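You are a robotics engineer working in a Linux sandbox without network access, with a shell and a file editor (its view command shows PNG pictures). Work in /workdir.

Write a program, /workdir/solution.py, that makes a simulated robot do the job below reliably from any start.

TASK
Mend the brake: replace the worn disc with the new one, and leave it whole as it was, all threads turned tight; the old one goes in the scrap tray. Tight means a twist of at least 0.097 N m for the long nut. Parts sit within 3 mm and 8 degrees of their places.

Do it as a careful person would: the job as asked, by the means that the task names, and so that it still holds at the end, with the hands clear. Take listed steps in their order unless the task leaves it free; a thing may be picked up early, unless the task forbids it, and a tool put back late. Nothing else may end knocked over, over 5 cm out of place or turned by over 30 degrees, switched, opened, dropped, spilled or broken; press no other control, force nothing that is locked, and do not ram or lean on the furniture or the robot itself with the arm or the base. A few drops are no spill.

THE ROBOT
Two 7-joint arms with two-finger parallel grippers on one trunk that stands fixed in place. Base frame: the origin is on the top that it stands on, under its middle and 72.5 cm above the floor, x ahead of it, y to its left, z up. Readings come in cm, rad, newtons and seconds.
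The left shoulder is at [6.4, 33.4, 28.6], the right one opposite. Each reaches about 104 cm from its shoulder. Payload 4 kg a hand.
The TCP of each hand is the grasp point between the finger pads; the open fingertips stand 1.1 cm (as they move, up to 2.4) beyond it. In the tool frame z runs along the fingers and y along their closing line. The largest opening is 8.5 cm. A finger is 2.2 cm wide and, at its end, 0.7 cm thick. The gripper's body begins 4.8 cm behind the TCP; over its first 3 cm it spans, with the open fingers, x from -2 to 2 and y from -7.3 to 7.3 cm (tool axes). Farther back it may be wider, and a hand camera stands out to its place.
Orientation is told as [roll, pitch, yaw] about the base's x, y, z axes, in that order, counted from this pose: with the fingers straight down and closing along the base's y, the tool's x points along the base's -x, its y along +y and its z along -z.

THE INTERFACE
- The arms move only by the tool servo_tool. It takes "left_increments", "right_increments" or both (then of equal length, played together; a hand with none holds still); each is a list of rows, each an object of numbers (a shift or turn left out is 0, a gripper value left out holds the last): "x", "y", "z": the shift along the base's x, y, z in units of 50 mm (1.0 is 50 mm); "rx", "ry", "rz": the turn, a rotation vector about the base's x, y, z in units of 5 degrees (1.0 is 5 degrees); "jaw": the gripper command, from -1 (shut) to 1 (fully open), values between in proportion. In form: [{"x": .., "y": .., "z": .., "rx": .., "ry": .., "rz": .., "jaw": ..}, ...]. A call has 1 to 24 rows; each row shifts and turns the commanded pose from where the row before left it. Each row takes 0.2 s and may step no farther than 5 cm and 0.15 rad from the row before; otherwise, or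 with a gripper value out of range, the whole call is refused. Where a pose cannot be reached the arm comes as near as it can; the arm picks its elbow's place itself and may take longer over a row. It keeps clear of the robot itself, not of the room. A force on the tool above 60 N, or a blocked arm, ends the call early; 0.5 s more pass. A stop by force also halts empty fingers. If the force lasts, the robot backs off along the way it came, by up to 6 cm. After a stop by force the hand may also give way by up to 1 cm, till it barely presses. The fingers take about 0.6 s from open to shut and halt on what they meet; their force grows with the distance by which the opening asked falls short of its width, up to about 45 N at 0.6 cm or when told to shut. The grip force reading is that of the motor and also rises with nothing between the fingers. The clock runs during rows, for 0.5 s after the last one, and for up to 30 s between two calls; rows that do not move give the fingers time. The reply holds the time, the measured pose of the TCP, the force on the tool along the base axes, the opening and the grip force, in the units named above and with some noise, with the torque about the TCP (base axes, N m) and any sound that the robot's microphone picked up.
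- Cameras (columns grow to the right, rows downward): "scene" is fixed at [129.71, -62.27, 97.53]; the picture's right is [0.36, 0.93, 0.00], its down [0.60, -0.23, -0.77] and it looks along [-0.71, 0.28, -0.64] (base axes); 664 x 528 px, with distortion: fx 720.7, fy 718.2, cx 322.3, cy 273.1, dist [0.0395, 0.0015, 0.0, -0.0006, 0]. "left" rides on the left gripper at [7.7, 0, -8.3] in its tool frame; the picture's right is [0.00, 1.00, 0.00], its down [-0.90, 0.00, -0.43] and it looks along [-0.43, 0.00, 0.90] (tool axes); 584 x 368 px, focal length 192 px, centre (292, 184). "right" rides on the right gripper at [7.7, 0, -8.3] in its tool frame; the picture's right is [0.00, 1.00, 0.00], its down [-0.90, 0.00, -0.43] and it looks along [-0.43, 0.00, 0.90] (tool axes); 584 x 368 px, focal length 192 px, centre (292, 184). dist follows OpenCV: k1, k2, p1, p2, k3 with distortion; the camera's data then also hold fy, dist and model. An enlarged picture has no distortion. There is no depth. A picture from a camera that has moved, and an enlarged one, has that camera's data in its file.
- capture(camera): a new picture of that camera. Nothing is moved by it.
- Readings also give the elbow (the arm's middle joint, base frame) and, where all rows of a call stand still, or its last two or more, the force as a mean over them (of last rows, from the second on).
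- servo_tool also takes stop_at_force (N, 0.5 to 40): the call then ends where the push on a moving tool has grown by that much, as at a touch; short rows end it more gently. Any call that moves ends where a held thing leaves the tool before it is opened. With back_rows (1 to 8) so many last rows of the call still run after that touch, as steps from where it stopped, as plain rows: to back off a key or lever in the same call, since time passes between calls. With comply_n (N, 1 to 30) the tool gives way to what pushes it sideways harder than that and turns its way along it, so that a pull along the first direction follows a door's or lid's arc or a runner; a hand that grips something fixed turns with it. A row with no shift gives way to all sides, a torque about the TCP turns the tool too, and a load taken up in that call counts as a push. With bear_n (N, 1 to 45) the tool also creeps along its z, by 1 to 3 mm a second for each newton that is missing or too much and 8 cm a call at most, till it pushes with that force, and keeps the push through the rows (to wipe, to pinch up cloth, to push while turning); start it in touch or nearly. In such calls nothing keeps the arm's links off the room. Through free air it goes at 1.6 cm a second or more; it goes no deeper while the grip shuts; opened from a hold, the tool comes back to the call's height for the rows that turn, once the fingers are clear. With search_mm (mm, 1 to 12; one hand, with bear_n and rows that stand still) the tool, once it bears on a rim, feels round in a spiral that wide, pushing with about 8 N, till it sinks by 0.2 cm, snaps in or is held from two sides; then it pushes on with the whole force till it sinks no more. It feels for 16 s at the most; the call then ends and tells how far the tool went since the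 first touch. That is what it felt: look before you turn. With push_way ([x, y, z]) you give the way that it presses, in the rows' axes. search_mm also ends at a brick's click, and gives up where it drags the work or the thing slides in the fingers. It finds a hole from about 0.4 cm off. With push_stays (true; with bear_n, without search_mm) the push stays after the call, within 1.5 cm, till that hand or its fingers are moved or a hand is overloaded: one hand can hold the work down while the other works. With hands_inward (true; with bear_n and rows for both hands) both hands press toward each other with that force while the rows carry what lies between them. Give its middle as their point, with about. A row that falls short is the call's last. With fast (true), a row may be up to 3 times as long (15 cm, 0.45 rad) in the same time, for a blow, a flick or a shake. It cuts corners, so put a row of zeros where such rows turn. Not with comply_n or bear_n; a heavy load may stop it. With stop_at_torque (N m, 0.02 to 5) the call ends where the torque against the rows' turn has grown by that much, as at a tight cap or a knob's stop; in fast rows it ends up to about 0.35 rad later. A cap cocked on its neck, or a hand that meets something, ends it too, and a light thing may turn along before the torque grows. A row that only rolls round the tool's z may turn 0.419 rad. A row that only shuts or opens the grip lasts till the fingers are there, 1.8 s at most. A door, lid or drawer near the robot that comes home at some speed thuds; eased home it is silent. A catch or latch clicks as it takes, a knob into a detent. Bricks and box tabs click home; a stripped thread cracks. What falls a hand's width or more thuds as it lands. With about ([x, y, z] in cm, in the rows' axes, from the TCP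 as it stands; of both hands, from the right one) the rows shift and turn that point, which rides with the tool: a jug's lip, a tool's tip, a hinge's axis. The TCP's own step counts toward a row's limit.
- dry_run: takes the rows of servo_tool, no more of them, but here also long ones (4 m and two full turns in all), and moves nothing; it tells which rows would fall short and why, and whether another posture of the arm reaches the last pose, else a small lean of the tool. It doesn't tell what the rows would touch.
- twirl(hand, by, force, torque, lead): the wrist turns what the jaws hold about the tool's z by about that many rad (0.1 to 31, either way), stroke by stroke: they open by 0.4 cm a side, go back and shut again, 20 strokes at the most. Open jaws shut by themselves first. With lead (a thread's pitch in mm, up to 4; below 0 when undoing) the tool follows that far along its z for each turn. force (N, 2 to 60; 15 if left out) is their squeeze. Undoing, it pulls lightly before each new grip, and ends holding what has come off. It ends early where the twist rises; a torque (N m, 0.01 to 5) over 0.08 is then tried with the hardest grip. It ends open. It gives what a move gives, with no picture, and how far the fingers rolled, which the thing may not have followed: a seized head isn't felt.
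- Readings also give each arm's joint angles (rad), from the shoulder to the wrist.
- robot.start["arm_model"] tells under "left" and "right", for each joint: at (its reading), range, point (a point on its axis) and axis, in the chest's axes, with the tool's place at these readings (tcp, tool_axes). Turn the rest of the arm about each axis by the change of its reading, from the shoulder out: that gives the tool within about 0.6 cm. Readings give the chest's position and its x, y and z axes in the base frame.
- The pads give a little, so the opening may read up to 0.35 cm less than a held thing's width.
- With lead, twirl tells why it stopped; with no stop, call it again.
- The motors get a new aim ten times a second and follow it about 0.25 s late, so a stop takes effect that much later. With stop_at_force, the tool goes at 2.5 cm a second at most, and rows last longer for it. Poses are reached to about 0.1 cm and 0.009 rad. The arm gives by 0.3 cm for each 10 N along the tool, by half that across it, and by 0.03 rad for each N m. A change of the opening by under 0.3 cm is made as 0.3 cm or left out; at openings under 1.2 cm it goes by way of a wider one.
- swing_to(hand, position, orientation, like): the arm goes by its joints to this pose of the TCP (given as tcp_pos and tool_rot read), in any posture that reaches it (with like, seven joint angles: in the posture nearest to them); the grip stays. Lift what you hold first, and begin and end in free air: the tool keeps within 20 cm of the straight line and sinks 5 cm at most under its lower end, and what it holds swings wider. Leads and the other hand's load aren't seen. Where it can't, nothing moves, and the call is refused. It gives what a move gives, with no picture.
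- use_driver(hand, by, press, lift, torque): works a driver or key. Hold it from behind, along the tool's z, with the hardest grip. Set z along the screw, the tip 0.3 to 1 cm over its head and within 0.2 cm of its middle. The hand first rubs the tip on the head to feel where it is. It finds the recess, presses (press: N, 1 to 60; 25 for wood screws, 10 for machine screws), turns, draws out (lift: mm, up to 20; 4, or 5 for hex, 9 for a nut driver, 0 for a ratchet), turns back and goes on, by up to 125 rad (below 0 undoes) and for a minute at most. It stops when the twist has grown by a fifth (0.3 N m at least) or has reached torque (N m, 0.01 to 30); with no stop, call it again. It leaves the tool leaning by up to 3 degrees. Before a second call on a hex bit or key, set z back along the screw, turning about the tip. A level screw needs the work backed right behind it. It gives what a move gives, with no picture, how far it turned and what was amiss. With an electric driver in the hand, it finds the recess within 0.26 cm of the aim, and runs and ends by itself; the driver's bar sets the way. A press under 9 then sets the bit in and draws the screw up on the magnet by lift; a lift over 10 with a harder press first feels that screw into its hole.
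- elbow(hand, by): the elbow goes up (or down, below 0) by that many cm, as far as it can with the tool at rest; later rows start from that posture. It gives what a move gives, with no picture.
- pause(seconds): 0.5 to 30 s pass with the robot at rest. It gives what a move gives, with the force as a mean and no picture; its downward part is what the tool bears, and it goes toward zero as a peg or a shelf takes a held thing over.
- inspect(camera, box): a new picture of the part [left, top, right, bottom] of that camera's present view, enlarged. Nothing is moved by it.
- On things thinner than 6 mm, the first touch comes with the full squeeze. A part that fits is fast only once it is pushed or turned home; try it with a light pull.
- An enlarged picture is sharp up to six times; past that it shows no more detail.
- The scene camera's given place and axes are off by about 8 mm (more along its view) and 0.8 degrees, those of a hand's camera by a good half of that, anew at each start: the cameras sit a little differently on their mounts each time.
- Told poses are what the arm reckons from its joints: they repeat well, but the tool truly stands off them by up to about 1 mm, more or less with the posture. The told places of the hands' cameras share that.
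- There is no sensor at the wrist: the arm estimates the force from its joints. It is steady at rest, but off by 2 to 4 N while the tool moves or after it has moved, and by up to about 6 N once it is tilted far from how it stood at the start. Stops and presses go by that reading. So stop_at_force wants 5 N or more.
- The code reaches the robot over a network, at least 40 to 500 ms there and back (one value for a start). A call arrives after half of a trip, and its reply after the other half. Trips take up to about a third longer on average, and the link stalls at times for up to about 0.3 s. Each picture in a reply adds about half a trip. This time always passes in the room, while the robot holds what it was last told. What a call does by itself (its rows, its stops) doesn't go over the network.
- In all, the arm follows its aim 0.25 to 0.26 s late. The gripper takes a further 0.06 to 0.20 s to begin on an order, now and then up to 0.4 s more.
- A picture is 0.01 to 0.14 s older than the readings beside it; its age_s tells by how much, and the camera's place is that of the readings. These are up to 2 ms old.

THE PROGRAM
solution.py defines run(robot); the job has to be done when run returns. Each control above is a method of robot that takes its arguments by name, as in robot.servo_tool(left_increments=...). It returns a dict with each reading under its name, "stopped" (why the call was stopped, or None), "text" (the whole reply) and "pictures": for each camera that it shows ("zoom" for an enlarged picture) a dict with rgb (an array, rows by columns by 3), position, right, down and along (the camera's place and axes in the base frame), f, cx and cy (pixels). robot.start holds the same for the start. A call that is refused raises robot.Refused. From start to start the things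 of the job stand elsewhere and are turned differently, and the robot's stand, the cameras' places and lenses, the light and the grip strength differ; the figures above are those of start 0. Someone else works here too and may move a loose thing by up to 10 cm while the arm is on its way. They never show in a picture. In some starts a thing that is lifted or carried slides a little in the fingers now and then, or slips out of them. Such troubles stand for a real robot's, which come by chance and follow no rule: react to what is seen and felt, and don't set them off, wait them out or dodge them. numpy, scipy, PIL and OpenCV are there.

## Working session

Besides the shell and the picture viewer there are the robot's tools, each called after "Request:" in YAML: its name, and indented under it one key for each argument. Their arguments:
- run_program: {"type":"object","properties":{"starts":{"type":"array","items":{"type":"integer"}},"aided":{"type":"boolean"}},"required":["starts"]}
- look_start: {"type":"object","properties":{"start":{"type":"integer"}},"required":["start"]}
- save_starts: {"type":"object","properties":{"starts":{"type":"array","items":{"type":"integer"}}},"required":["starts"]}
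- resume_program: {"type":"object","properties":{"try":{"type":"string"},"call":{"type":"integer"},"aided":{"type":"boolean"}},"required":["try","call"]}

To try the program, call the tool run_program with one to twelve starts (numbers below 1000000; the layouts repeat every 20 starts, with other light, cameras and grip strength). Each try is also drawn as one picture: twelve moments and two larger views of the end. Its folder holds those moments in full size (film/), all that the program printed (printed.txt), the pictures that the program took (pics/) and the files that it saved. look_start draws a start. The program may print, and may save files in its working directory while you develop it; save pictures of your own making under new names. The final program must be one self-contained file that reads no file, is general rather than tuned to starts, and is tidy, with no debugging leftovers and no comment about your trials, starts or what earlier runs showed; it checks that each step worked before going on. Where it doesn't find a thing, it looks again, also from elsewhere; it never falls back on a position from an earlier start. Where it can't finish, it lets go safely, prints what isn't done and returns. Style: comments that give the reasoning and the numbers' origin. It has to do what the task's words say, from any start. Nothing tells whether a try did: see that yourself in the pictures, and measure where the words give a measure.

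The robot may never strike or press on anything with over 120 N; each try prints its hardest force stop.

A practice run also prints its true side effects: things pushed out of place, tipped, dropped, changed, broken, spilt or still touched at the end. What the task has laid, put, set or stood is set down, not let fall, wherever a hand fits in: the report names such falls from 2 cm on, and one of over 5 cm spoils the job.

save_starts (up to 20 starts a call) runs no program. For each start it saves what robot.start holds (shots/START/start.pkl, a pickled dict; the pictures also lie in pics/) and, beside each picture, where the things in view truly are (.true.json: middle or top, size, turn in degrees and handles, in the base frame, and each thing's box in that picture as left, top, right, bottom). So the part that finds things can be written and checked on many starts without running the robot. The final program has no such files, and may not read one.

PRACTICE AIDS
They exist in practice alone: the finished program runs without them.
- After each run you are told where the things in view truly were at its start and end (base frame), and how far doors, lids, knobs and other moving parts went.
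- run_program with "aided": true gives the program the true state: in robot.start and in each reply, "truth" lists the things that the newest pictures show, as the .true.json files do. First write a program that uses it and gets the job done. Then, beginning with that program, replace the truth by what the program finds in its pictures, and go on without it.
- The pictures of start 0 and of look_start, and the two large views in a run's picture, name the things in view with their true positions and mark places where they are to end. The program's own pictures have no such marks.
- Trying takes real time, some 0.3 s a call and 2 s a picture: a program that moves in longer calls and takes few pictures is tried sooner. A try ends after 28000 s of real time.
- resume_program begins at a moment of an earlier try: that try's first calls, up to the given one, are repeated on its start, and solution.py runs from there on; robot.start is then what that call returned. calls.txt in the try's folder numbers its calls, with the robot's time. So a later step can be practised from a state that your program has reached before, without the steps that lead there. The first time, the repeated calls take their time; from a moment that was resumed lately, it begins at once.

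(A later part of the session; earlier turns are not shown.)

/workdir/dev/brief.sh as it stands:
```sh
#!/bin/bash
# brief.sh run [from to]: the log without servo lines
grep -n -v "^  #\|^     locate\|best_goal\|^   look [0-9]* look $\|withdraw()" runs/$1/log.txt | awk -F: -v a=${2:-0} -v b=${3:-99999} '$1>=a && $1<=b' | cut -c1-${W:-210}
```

View /workdir/pics/a.png

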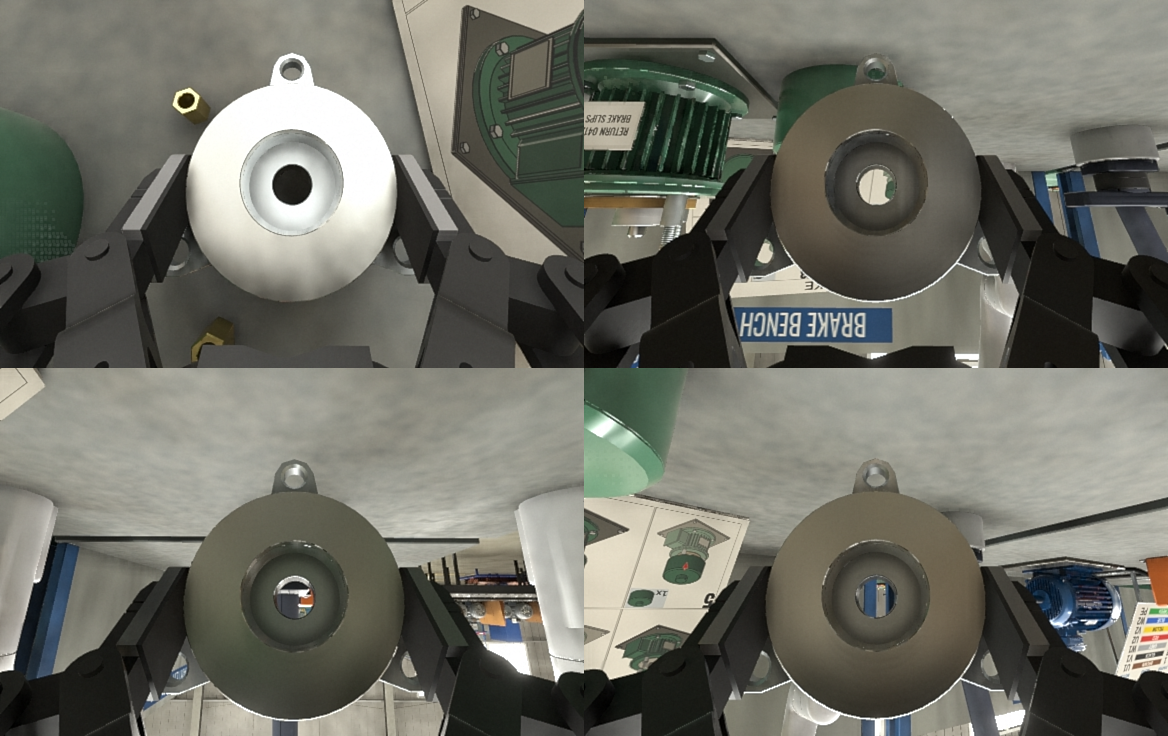

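```bash
cd /workdir && n=$(grep -n "CHAOS magnet" runs/029_start137/log.txt | tail -1| cut -d: -f1); grep -n CHAOS runs/029_start137/log.txt; sed -n "$n,+50p" runs/029_start137/log.txt | cut -c1-200; for s in 118 110; do echo == $s; dev/brief.sh 029_start$s | grep -v "identify.*False\|check_grasp\|nut" | head -70; done
```

```text
162:CHAOS magnet [26.86,-24.0,4.62]@[-75.2,0.0,0.0]
265:CHAOS magnet [17.95,5.09,18.04]@[-29.8,0.0,0.0]
298:CHAOS magnet [20.73,-3.16,18.58]@[-165.0,-6.5,4.5]
CHAOS magnet [20.73,-3.16,18.58]@[-165.0,-6.5,4.5]
  #168 912s _chaos_travel<bring<set_down n11  p[21.19,-2.56,23.37] r[0.014,-0.136,-2.358] F[-1.2,-0.5,0.3] o0.0 q[0.5,0.4,-0.8,1.8,0.2,1.2,-0.6]  
 TROUBLE in set_down the magnet slipped out of the fingers
 TROUBLE in park the magnet slipped out of the fingers
 TROUBLE in shift the magnet slipped out of the fingers
 TROUBLE in recover the magnet slipped out of the fingers
STATE recover 168
  #169 915s travel<_chaos_travel<withdraw n10  p[17.9,5.06,37.96] r[0.002,-0.008,-1.873] F[-0.3,-0.3,1.1] o0.0 q[0.6,0.3,-0.9,1.4,0.3,1.6,-0.2]  
 withdraw() -> None 
  #170 917s travel<_chaos_travel<viewpoints n9  p[20.92,-2.93,28.03] r[0.002,-0.005,-2.03] F[-0.4,0.7,1.9] o8.47 q[0.3,0.2,-0.9,1.8,0.2,1.2,-0.2]  
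   look 49 look [('magnet', (17.8, -10.4, 3.6), -93.0, 60), ('hood', (10.5, -17.4, 4.3), 83.0, 0)]
   look 50 look 
 identify(magnet) -> False [17.9 -9.7  1.9] None mounted False
   look 51 look 
 identify(magnet) -> False [17.9  5.  14. ] None mounted False
   look 52 look 
 identify(magnet) -> False [14.9  5.3  2. ] None mounted False
  #175 989s travel<_chaos_travel<viewpoints n12  p[20.92,-2.91,28.03] r[0.002,-0.003,-0.728] F[0.1,0.3,0.4] o8.47 q[0.1,0.3,-1.2,1.8,0.3,1.2,1.0]  
   look 53 look 
   look 54 look 
 identify(magnet) -> False [18.6 -9.7  2. ] None mounted False
   look 55 look 
 identify(magnet) -> False [19.4  6.1  2. ] None mounted False
  #179 1047s travel<_chaos_travel<viewpoints n22  p[20.92,-2.88,28.01] r[-0.001,-0.004,2.951] F[0.1,0.6,0.1] o8.47 q[0.5,0.1,-0.7,1.8,0.1,1.2,-1.4]  
   look 56 look 
   look 57 look 
 identify(magnet) -> False [17.9 -9.7  2. ] None mounted False
   look 58 look 
 identify(magnet) -> False [17.9  5.  14. ] None mounted False
   look 59 look 
 identify(magnet) -> False [14.9  9.1  1.9] None mounted False
  #184 1134s travel<_chaos_travel<viewpoints n24  p[37.02,-0.95,27.97] r[0.0,0.0,-1.033] F[-0.7,-0.3,0.0] o8.47 q[0.2,0.6,-1.1,1.5,0.5,1.4,0.8]  
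   look 60 look 
   look 61 look 
 identify(magnet) -> False [17.9 -9.7  2. ] None mounted False
   look 62 look 
 identify(magnet) -> False [17.9  5.  14. ] None mounted False
   look 63 look 
     locate_ credible [20.17,5.76,14.94]@[-78.3,-10.8,133.4] 0.52 False
 identify(magnet) -> False [12.6  4.6  1.9] None mounted False
  #189 1197s travel<_chaos_travel<viewpoints n13  p[15.0,-4.4,28.02] r[0.002,0.0,-0.569] F[0.8,0.9,0.7] o8.47 q[0.0,0.3,-1.5,1.9,0.3,1.2,0.9]  
   look 64 look 
   look 65 look 
 identify(magnet) -> False [17.9  5.  14. ] None mounted False
   look 66 look 
 identify(magnet) -> False [ 17.9 -11.2   2. ] None mounted False
   look 67 look 
 identify(magnet) -> False [20.9  7.6  1.9] None mounted False
  #194 1285s travel<_chaos_travel<viewpoints n24  p[36.61,-1.27,28.04] r[0.004,-0.004,2.695] F[-1.3,1.9,1.4] o8.47 q[0.4,0.4,-0.6,1.5,0.2,1.3,-1.4]  
  #195 1286s travel<_chaos_travel<viewpoints n1  p[36.91,-0.95,28.0] r[0.005,-0.004,2.644] F[-1.2,1.1,0.7] o8.47 q[0.4,0.4,-0.5,1.5,0.2,1.3,-1.5]  
   look 68 look 
== 118
1:STEP 0 find the motor
5:   look 0 sight_hood [('new', (34.7, -20.5, 1.1), 36.0, 0), ('hood', (55.0, -18.0, 14.0), 0.0, 0)]
8:   look 1 visit 
10:   look 2 sight_hood [('tray', (84.7, -15.6, 1.8), 36.0, 0)]
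13:   look 3 sight_hood 
16:   look 4 sight_hood 
19:   look 5 visit 
21:     spot [34.65,-20.43,0.0]@[-16.5,0.0,0.0]
22:     spot [84.56,-15.64,0.0]@[36.4,0.0,0.0]
23: visit() -> True 
24:STEP 1 take off the hood
25: best_hold(hood) -> ([55.0,-17.99,9.7]@[0.0,0.0,0.0],.,[0.0,0.0,9.4]@[-165.0,0.0,0.0]) 
33: pick(hood) -> True 
38:CHAOS hood [69.57,-24.63,14.26]@[-12.8,0.0,-0.0]
40: TROUBLE in set_down the hood slipped out of the fingers
41: TROUBLE in park the hood slipped out of the fingers
42: TROUBLE in take_off the hood slipped out of the fingers
43:STATE recover 23
103: take_bearings(hood) -> None None
176: TROUBLE in hunt the hood is not to be seen
177: recover() -> None 
178: take_off(hood) -> None 
181:   look 67 uncover 
211: set_down() -> True 
214: park() -> True 
241: set_down() -> True 
244: park() -> True 
271: set_down() -> True 
274: park() -> True 
276:STEP 5 take off the magnet
277: best_hold(magnet) -> ([55.04,-17.96,11.35]@[-0.2,0.0,0.0],.,[0.05,0.01,5.06]@[-165.0,-5.0,0.0]) 
284: pick(magnet) -> True 
289:CHAOS magnet [21.89,-14.51,7.02]@[62.8,-0.0,-0.0]
291: TROUBLE in set_down the magnet slipped out of the fingers
292: TROUBLE in park the magnet slipped out of the fingers
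293: TROUBLE in take_off the magnet slipped out of the fingers
294:STATE recover 166
298:   look 82 look [('magnet', (23.7, -15.2, 2.0), 64.0, 0)]
354: take_bearings(hood) -> None None
368: take_bearings(hood) -> None None
434: TROUBLE in hunt the hood is not to be seen
440: hunt(magnet) -> None [24.59,-15.59,0.0]@[-56.6,0.0,0.0]
447: hunt(new disc) -> None [34.72,-20.47,0.0]@[-21.2,0.0,0.0]
448: recover() -> None 
449: take_off(magnet) -> None 
450:STEP 6 put the worn disc in the scrap tray
451:STATE step 250
453:   look 143 uncover 
455: best_hold(worn disc) -> ([55.01,-17.99,10.5]@[1.7,0.0,0.0],.,[-0.14,-0.08,3.5]@[-150.0,15.0,0.0]) 
463: pick(worn disc) -> True 
468:CHAOS worn disc [64.47,-17.05,17.69]@[-8.0,0.0,-0.0]
470: TROUBLE in scrap the worn disc slipped out of the fingers
471:STATE recover 261
530: take_bearings(hood) -> None None
593: TROUBLE in hunt the hood is not to be seen
615: take_bearings(worn disc) -> None None
687: take_bearings(worn disc) -> None [56.71,-22.22,3.82]@[21.1,1.5,91.9]
689: hunt(worn disc) -> None [56.71,-22.22,3.82]@[21.1,1.5,91.9]
690: recover() -> None 
691: best_hold(worn disc) -> ([56.71,-22.22,3.82]@[21.1,1.5,91.9],.,[0.0,1.28,3.31]@[90.0,50.0,0.0]) 
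695: TROUBLE in pick the worn disc is not where it was
696: TROUBLE in scrap the worn disc is not where it was
697:STATE recover 390
756: take_bearings(hood) -> None None
816: TROUBLE in hunt the hood is not to be seen
846: take_bearings(worn disc) -> None None
912: take_bearings(worn disc) -> None None
960: TROUBLE in hunt the worn disc is not to be seen
961: recover() -> None 
992: take_bearings(worn disc) -> None None
== 110
1:STEP 0 find the motor
4:   look 0 sight_hood [('new', (35.1, -12.0, 1.1), 48.0, 0), ('hood', (55.0, -18.0, 14.0), 0.0, 0)]
7:   look 1 visit 
9:   look 2 sight_hood [('tray', (83.8, -12.1, 1.8), 1.0, 0)]
12:   look 3 sight_hood 
15:   look 4 sight_hood 
18:   look 5 visit 
20:     spot [34.99,-11.93,0.0]@[-15.3,0.0,0.0]
21:     spot [83.43,-12.24,0.0]@[1.8,0.0,0.0]
22: visit() -> True 
23:STEP 1 take off the hood
24: best_hold(hood) -> ([54.89,-17.98,9.7]@[0.0,0.0,0.0],.,[0.0,0.0,9.4]@[-165.0,0.0,0.0]) 
32: pick(hood) -> True 
45: set_down() -> True 
46:   look 9 look [('hood', (36.9, -25.0, 4.3), -14.0, 0)]
48: park() -> True 
49: take_off(hood) -> None 
81: set_down() -> True 
84: park() -> True 
113: set_down() -> True 
116: park() -> True 
143: set_down() -> True 
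146: park() -> True 
148:STEP 5 take off the magnet
149: best_hold(magnet) -> ([54.93,-17.96,11.35]@[0.0,0.0,0.0],.,[-0.05,-0.01,5.06]@[-165.0,5.0,0.0]) 
157: pick(magnet) -> True 
162:CHAOS magnet [68.41,-0.64,6.75]@[13.5,0.0,0.0]
164: TROUBLE in set_down the magnet slipped out of the fingers
165: TROUBLE in park the magnet slipped out of the fingers
166: TROUBLE in take_off the magnet slipped out of the fingers
167:STATE recover 99
171:   look 25 look [('magnet', (69.4, 3.6, 2.0), -67.0, 180)]
193: hunt(magnet) -> None [70.27,4.02,3.9]@[52.7,0.0,180.0]
200: recover() -> None 
201: take_off(magnet) -> None 
202:STEP 6 put the worn disc in the scrap tray
203:STATE step 117
205:   look 38 uncover 
207: best_hold(worn disc) -> ([54.9,-17.97,10.5]@[-2.9,0.0,0.0],.,[-0.14,-0.08,3.5]@[-150.0,15.0,0.0]) 
214: pick(worn disc) -> True 
232: set_down() -> True 
233:   look 44 look [('disc', (81.5, -12.1, 1.5), -10.0, 0)]
235: scrap() -> None 
236:STEP 7 fit the new disc
237:STATE step 137
238: take_off(new disc) -> None 
239: best_hold(new disc) -> ([34.99,-11.93,0.0]@[-15.3,0.0,0.0],.,[0.0,0.0,3.29]@[-90.0,0.0,0.0]) 
248: pick(new disc) -> True 
263:   look 48 look [('new', (55.0, -18.0, 11.6), -3.0, 0)]
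265: put_on(new disc) -> None 
266:STEP 8 fit the magnet
267: take_off(magnet) -> None 
268: best_hold(magnet) -> None 
269: pick(magnet) -> False 
270: best_hold(magnet) -> ([70.27,4.02,3.9]@[52.7,0.0,180.0],.,[-0.42,0.24,0.11]@[150.0,-45.0,180.0]) 
272:   look 49 look [('sleeve', (100.4, 29.0, 2.9), -116.0, 0)]
277: pick(magnet) -> True 
289: set_down() -> False 
292:CHAOS magnet [70.78,-25.75,13.86]@[23.7,57.2,117.7]
294: TROUBLE in set_down the magnet slipped out of the fingers
295: TROUBLE in park the magnet slipped out of the fingers
296: TROUBLE in shift the magnet slipped out of the fingers
297: TROUBLE in put_on the magnet slipped out of the fingers
298:STATE recover 169
302:   look 52 look [('magnet', (156.3, -226.9, -70.5), -114.0, 180)]
344: take_bearings(magnet) -> None None
400: TROUBLE in hunt the magnet is not to be seen
401: recover() -> None 
402: take_off(magnet) -> None 
486: TROUBLE in hunt the magnet is not to be seen
```

```bash
cd /workdir && wc -l src/*.py && cat build.sh && cat src/a_head.py src/b_parts.py
```

```text
   101 src/a_head.py
   254 src/b_parts.py
   408 src/c_vision.py
   226 src/d_arm.py
   395 src/e_bench.py
   653 src/f_job.py
  2037 total
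#!/bin/bash
# build.sh [dev]: joins the modules into solution.py
cd /workdir
if [ "$1" = dev ]; then cat src/*.py dev/hooks.py $2 > solution.py; else cat src/*.py > solution.py; fi
python3 -m py_compile solution.py && rm -rf __pycache__; wc -l solution.py; date
"""Mend the motor brake: swap the worn disc for the new one and close the brake again.

The order follows the leaflet, first backwards and then forwards: hood, three long nuts,
magnet, disc. One arm does the work. Its hand camera is calibrated on the hood, and every
part is then found by fitting its known edges to enlarged pictures: before it is taken, in
the fingers, and once more after it is put in place.

Units are cm, rad, N and N m. A part's frame has its origin in the middle of its underside.
"""
import re
from contextlib import suppress
from functools import partial
from itertools import islice

import cv2
import numpy as np
from scipy import ndimage
from scipy.spatial.transform import Rotation

UP = np.array([0.0, 0.0, 1.0])
SIXTH = np.pi / 3


class Trouble(Exception):
    """A step could not be done; the text says why."""


class Impasse(Trouble):
    """Trouble that another attempt won't cure."""


# ---------------------------------------------------------------- poses

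def wrap(angle, period=2 * np.pi):
    return (angle + period / 2) % period - period / 2


def flat(vector):
    """Length of a vector's level part."""
    return float(np.hypot(vector[0], vector[1]))


def heading(angle):
    return np.array([np.cos(angle), np.sin(angle), 0.0])


def pose(position, yaw=0.0, pitch=0.0, roll=0.0):
    """A 4 x 4 pose. For a hand, the angles count from 'fingers down', as its readings do:
    the camera then lies toward -x of this frame, and the fingers close along its y."""
    matrix = np.eye(4)
    matrix[:3, :3] = Rotation.from_euler("xyz", [roll, pitch, yaw]).as_matrix()
    matrix[:3, 3] = position
    return matrix


def nudge(six):
    """The pose of a small shift and rotation vector."""
    matrix = np.eye(4)
    matrix[:3, :3] = Rotation.from_rotvec(six[3:]).as_matrix()
    matrix[:3, 3] = six[:3]
    return matrix


def shifted(matrix, by):
    return pose(by) @ matrix


def at_height(matrix, z):
    return shifted(matrix, UP * (z - matrix[2, 3]))


def carried(matrix, points):
    """Points of a frame, seen from outside it. A stack of poses gives a stack of results."""
    moved = np.asarray(points, float) @ np.swapaxes(matrix[..., :3, :3], -1, -2)
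    return moved + (matrix[..., None, :3, 3] if matrix.ndim > 2 else matrix[:3, 3])


def turned(matrix, angle):
    """A pose turned about its own z."""
    return matrix @ pose((0, 0, 0), angle)


def place_of(matrix):
    return matrix[..., :3, 3].copy()


def yaw_of(matrix):
    """Read from the y axis, which stays level when a hand pitches."""
    return float(np.arctan2(-matrix[0, 1], matrix[1, 1]))


def apart(first, second):
    """The distance and the angle between two poses."""
    rest = np.linalg.inv(first) @ second
    return np.linalg.norm(rest[:3, 3]), Rotation.from_matrix(rest[:3, :3]).magnitude()


def lean_of(matrix):
    return np.arccos(np.clip(matrix[..., 2, 2], -1, 1))


# ---------------------------------------------------------------- the parts
# Sizes were measured by fitting circles to calibrated pictures, to about 0.03 cm.

def circle(radius, z, count, x=0.0, y=0.0):
    """Edge points as rows of (place, tangent)."""
    turn = (np.arange(count) + 0.5) * 2 * np.pi / count
    cos, sin, zero = np.cos(turn), np.sin(turn), np.zeros(count)
    return np.c_[x + radius * cos, y + radius * sin, z + zero, -sin, cos, zero]


def polygon(corners, z, per_side):
    """Edge points on the sides of a level polygon, keeping off its corners."""
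    corners = np.asarray(corners, float)
    rows = []
    for start, end in zip(corners, np.roll(corners, -1, axis=0)):
        way = (end - start) / np.linalg.norm(end - start)
        rows += [[*(start + share * (end - start)), z, *way, 0.0]
                 for share in np.linspace(0.14, 0.86, per_side)]
    return np.array(rows)


def hexagon(across_flats, z, per_side):
    """With a corner on x and flats facing y, as the fingers hold it at the same yaw."""
    return polygon([heading(k * SIXTH)[:2] * across_flats / 3 ** 0.5 for k in range(6)],
                   z, per_side)


def rectangle(half_x, half_y, z, per_side):
    return polygon([(half_x, half_y), (-half_x, half_y), (-half_x, -half_y), (half_x, -half_y)],
                   z, per_side)


def ridges(across_flats, length, count):
    """Edge points along the six ridges of a hexagonal bar."""
    return np.array([[*heading(k * SIXTH)[:2] * across_flats / 3 ** 0.5, z, *UP]
                     for k in range(6) for z in np.linspace(0.1, 0.9, count) * length])


class Shape:
    """Edges to look for, the turn after which they repeat (0 if the shape is round), and
    the cylinders that the shape is made of: body as (radius, bottom, top) on its axis, and
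    lugs as (radius, bottom, top, x, y) beside it."""

    def __init__(self, edges, period=0.0, body=(), lugs=()):
        edges = np.vstack(edges)
        self.points, self.tangents = edges[:, :3], edges[:, 3:]
        self.period, self.body, self.lugs = period, body, lugs
        self.radius = max([np.hypot(*self.points[:, :2].T).max()]
                          + [radius + np.hypot(x, y) for radius, _, _, x, y in lugs])
        self.height = body[-1][2] if body else float(self.points[:, 2].max())

    def middle(self, where):
        return carried(where, UP * self.height / 2)

    def resting(self, lean):
        """The pose in which it leans by so much, its y side uppermost, and just touches the
        bench with its middle over the origin."""
        lowest = min(z * np.cos(lean) - radius * np.sin(lean)
                     for radius, *ends in self.body for z in ends)
        return pose((0, self.height / 2 * np.sin(lean), -lowest), roll=lean)


STUDS = [heading(np.pi / 2 + k * 2 * SIXTH) * 5.0 for k in range(3)]


def lug_holes(radius, z):
    return [circle(radius, z, 16, *stud[:2]) for stud in STUDS]


HOOD_BODY = [(6.25, 0, 6.25), (5.75, 6.25, 6.8), (1.85, 6.8, 8.55)]
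HOOD_TOP = [circle(1.7, 8.6, 24), circle(1.9, 8.4, 24), circle(5.75, 6.8, 56), circle(6.25, 6.25, 56)]
HOOD_FOOT = [circle(6.25, 0, 56), circle(6.0, 0, 56)]
MAGNET_BODY = [(3.8, 0, 2.45), (2.0, 2.45, 3.9)]
MAGNET_TOP = [circle(2.0, 3.9, 32), circle(0.85, 3.9, 20), circle(3.8, 2.45, 48)]
MAGNET_FOOT = [circle(3.79, 0, 48), circle(1.85, 0, 32)]
MAGNET_LUGS = [(0.9, 1.2, 2.0, *stud[:2]) for stud in STUDS]
DISC_BODY = [(3.8, 0, 0.78), (1.68, 0.78, 2.1)]
DISC_TOP = [circle(3.8, 0.78, 40), circle(2.6, 0.78, 36), circle(1.68, 2.1, 24), hexagon(2.06, 2.1, 8)]
DISC_FOOT = [circle(3.8, 0, 40), circle(2.6, 0, 36), hexagon(2.06, 0, 8)]
NUT_BODY = [(0.63, 0, 2.0)]
NUT_TOP = [circle(0.43, 2.0, 30), hexagon(1.24, 1.98, 7), hexagon(1.27, 0.02, 7)]

HOOD = Shape(HOOD_TOP, 0.0, HOOD_BODY)
MAGNET = Shape(MAGNET_TOP + lug_holes(0.47, 2.0), 2 * SIXTH, MAGNET_BODY, MAGNET_LUGS)
# With the nuts on, their bores show where the holes in the lugs are.
CLAMPED_MAGNET = Shape(MAGNET_TOP + lug_holes(0.43, 4.0), 2 * SIXTH, MAGNET_BODY)
DISC = Shape(DISC_TOP, SIXTH, DISC_BODY)
NUT = Shape(NUT_TOP, SIXTH, NUT_BODY)
TRAY_HALVES = (8.0, 7.0)
TRAY = Shape([rectangle(*TRAY_HALVES, 3.5, 14), rectangle(7.73, 6.73, 3.5, 14)], np.pi)
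PLATE = Shape([rectangle(8.5, 8.5, 0.6, 16)], np.pi / 2, [(6.4, 0.6, 10.5)])

# Heights over the bench, which is the base frame's z = 0: the parts' undersides on the motor.
HOOD_SEAT, DISC_SEAT, MAGNET_SEAT, NUT_SEAT = 9.7, 10.5, 11.35, 13.35
STUD_TOP, BOX_TOP, TRAY_FLOOR = 14.8, 8.3, 0.4


# ---------------------------------------------------------------- holding them

MAX_OPENING = 8.5
HALF_FINGER = 1.1
QUARTER = np.pi / 2
ALL_ROUND = np.arange(24) * SIXTH / 4


def finger_reach(opening):
    """How far the fingertips stand beyond the TCP: 1.1 cm when open, 2.4 cm when shut."""
    return float(np.interp(opening, [0, 2, 3.8, 5.7, 8.5], [2.4, 2.4, 2.3, 2.0, 1.1]))


def over_face(z, aside=0.0):
    """Fingertips that end at height z, just over the face that a boss stands on. A pitched
    hand grips nearer to its tips' lower corner, and that corner stays at this height."""
    return lambda pitch: (aside or -0.5 * np.clip(pitch / 0.3, -1, 1), 0,
                          z + HALF_FINGER * abs(np.sin(pitch)))


def past_edge(y, z):
    """Fingertips that reach 0.7 cm beyond a point on a rim."""
    return lambda pitch: (-0.7 * np.sin(pitch), y, z - 0.7 * np.cos(pitch))


def by_nuts_end(start):
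    """Fingertips on a lying nut, from some way along it: one corner clears the bench now, and
    the other once the nut stands."""
    return lambda pitch: (np.sign(pitch) * (HALF_FINGER * abs(np.cos(pitch)) - 0.55), 0,
                          start + HALF_FINGER * abs(np.sin(pitch)))


class Grip:
    """One way to hold a part. The fingers close on width, with their tips' middle at
    tips(pitch), from any of the yaws and pitches (degrees, to either side). These count in
    the part's frame, or in another one that is given within it."""

    def __init__(self, width, tips, yaws, pitches, frame=np.eye(4)):
        self.width = width
        # The opening on the way in and out. Beside a nut on the motor there is little room.
        self.wide = min(width + (1.1 if width < 2.5 else 1.6), MAX_OPENING) if width else 0.0
        pitches = np.radians(sorted({side * pitch for pitch in pitches for side in (1, -1)}))
        self.holds = np.array([frame @ pose((0, 0, 0), yaw) @ pose(tips(pitch), 0, pitch)
                               @ pose(UP * finger_reach(width))
                               for pitch in pitches for yaw in yaws])


class Lie:
    """One way in which a part can rest: it leans by lean and shows the edges of shape. The
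    first of its grips is the proper one; the others serve to get it out of a corner. It may be
    set down at the leans in aims: onward, which is a step nearer to upright, or else as it was."""

    def __init__(self, lean, shape, grips, onward=0.0):
        self.lean, self.shape, self.grips, self.aims = lean, shape, grips, sorted({onward, lean})


def round_lies(shape, top, foot, boss, face, rim, onward):
    """The lies of a part with a boss (its width) on a face (its height). Upright or on its
    side it is held by the boss; upside down by its rim: (width, tips, yaws)."""
    both, under = (Shape(edges, shape.period, shape.body, shape.lugs) for edges in (top + foot[:1], foot))
    return [Lie(0.0, shape, [Grip(boss, over_face(face + 0.25), ALL_ROUND, range(0, 46, 5))]),
            Lie(QUARTER, both, [Grip(boss, over_face(face + 0.25), ALL_ROUND, range(30, 91, 10))]),
            Lie(np.pi, under, [Grip(*rim, range(120, 181, 15))], onward)]


# A hand near the bench can pitch by 35 degrees to the camera's side and 60 to the other, so a
# hold turns a part by little more than a quarter turn. Hood and magnet rest on their side in
# between. The disc can't, but it tips upright by itself from under 80 degrees.
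HOOD_LIES = round_lies(HOOD, HOOD_TOP, HOOD_FOOT, 3.8, 6.85,
                       (0.25, past_edge(6.12, 0.9), ALL_ROUND), QUARTER)
MAGNET_LIES = round_lies(MAGNET, MAGNET_TOP, MAGNET_FOOT + lug_holes(0.55, 1.2), 4.0, 2.45,
                         (7.6, past_edge(0, 0.6), QUARTER + ALL_ROUND[::4]), QUARTER)
DISC_LIES = round_lies(DISC, DISC_TOP, DISC_FOOT, 3.4, 0.72,
                       (7.6, past_edge(0, 0.4), ALL_ROUND), np.radians(73))
# A lying nut turns two ridges to the fingers, or its ends. In a corner, the pads' edges will do.
ENDWISE = pose(UP * 1.0, roll=-QUARTER)
NUT_LIES = [Lie(0.0, NUT, [Grip(1.3, over_face(0.85), ALL_ROUND[::4], range(0, 21, 5)),
                           Grip(1.3, over_face(0.4, aside=0.7), ALL_ROUND[::4], range(0, 41, 10))]),
            Lie(QUARTER, Shape(NUT_TOP + [circle(0.43, 0, 30), ridges(1.27, 2.0, 14)], SIXTH, NUT_BODY),
                [Grip(1.45, by_nuts_end(0.22), (QUARTER, -QUARTER), range(30, 91, 5)),
                 Grip(1.45, by_nuts_end(0.9), (QUARTER, -QUARTER), range(40, 91, 10)),
                 Grip(2.0, over_face(-0.5), (0, np.pi), range(0, 51, 10), ENDWISE)])]
# The shut fingers on a point: with their tips' middle, or with the lower corner if they pitch.
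TOUCHING = Grip(0.0, lambda pitch: (-np.clip(pitch / 0.3, -1, 1) * np.cos(pitch), 0,
                                    HALF_FINGER * abs(np.sin(pitch))), ALL_ROUND, range(0, 61, 10))


class Thing:
    """A loose thing; pose is where it was last seen or put, None if that isn't known."""

    def __init__(self, name, shape, colour=None):
        self.name, self.shape, self.colour = name, shape, colour
        self.pose = None
        self.mounted = False            # whether it is in its place on the motor
        self.lost_at = None             # where it was last known to be, while it is missing

    @property
    def outline(self):
        """The edges that it shows as it lies."""
        return self.shape

    @property
    def solids(self):
        """Upright rounded boxes that cover it, each from the bench up: (pose, half length,
        half width, corner radius, top)."""
        if self.shape is TRAY:
            x, y = TRAY_HALVES
            return ([(self.pose, x, y, 0, TRAY_FLOOR)]
                    + [(self.pose @ pose((side * x, 0, 0)), 0, y, 0.3, 3.5) for side in (1, -1)]
                    + [(self.pose @ pose((0, side * y, 0)), x, 0, 0.3, 3.5) for side in (1, -1)])
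        axis, solids = self.pose[:3, 2], []
        sin, cos = flat(axis), abs(axis[2])
        for radius, bottom, top, x, y in [(*one, 0, 0) for one in self.shape.body] + [*self.shape.lugs]:
            middle, half = carried(self.pose, (x, y, (bottom + top) / 2)), (top - bottom) / 2
            solids += [(pose(middle, np.arctan2(axis[1], axis[0])), half * sin, radius * (1 - cos),
                        radius * cos, middle[2] + half * cos + radius * sin)]
        return solids

    def lose(self):
        self.lost_at, self.pose, self.mounted = self.shape.middle(self.pose), None, False


class Part(Thing):
    """A part of the brake; seat is its pose on the motor."""

    def __init__(self, name, lies, colour=None):
        super().__init__(name, lies[0].shape, colour)
        self.lies, self.seat, self.handled = lies, None, False
        # How far the hand may lean at the seat (rad). A nut is turned about the hand's axis.
        self.seat_lean = 0.06 if self.shape is NUT else 0.6

    def mount(self, where):
        self.pose, self.seat, self.mounted = where, where, True

    def lie_at(self, lean):
        return min(self.lies, key=lambda lie: abs(lie.lean - lean))

    @property
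    def lie(self):
        return self.lie_at(lean_of(self.pose))

    @property
    def outline(self):
        return self.lie.shape

    @property
    def like_poses(self):
        """The poses that describe how it rests: a lying nut is the same from both ends."""
        lying_nut = self.shape is NUT and self.lie.lean
        return [self.pose] + [self.pose @ pose(UP * NUT.height, pitch=np.pi)] * bool(lying_nut)

    @property
    def on_bench(self):
        """Whether it rests on the bare bench, rather than on or against something else."""
        rest = self.shape.resting(self.lie.lean)
        return abs(lean_of(self.pose) - self.lie.lean) < 0.05 and self.pose[2, 3] - rest[2, 3] < 0.25
```

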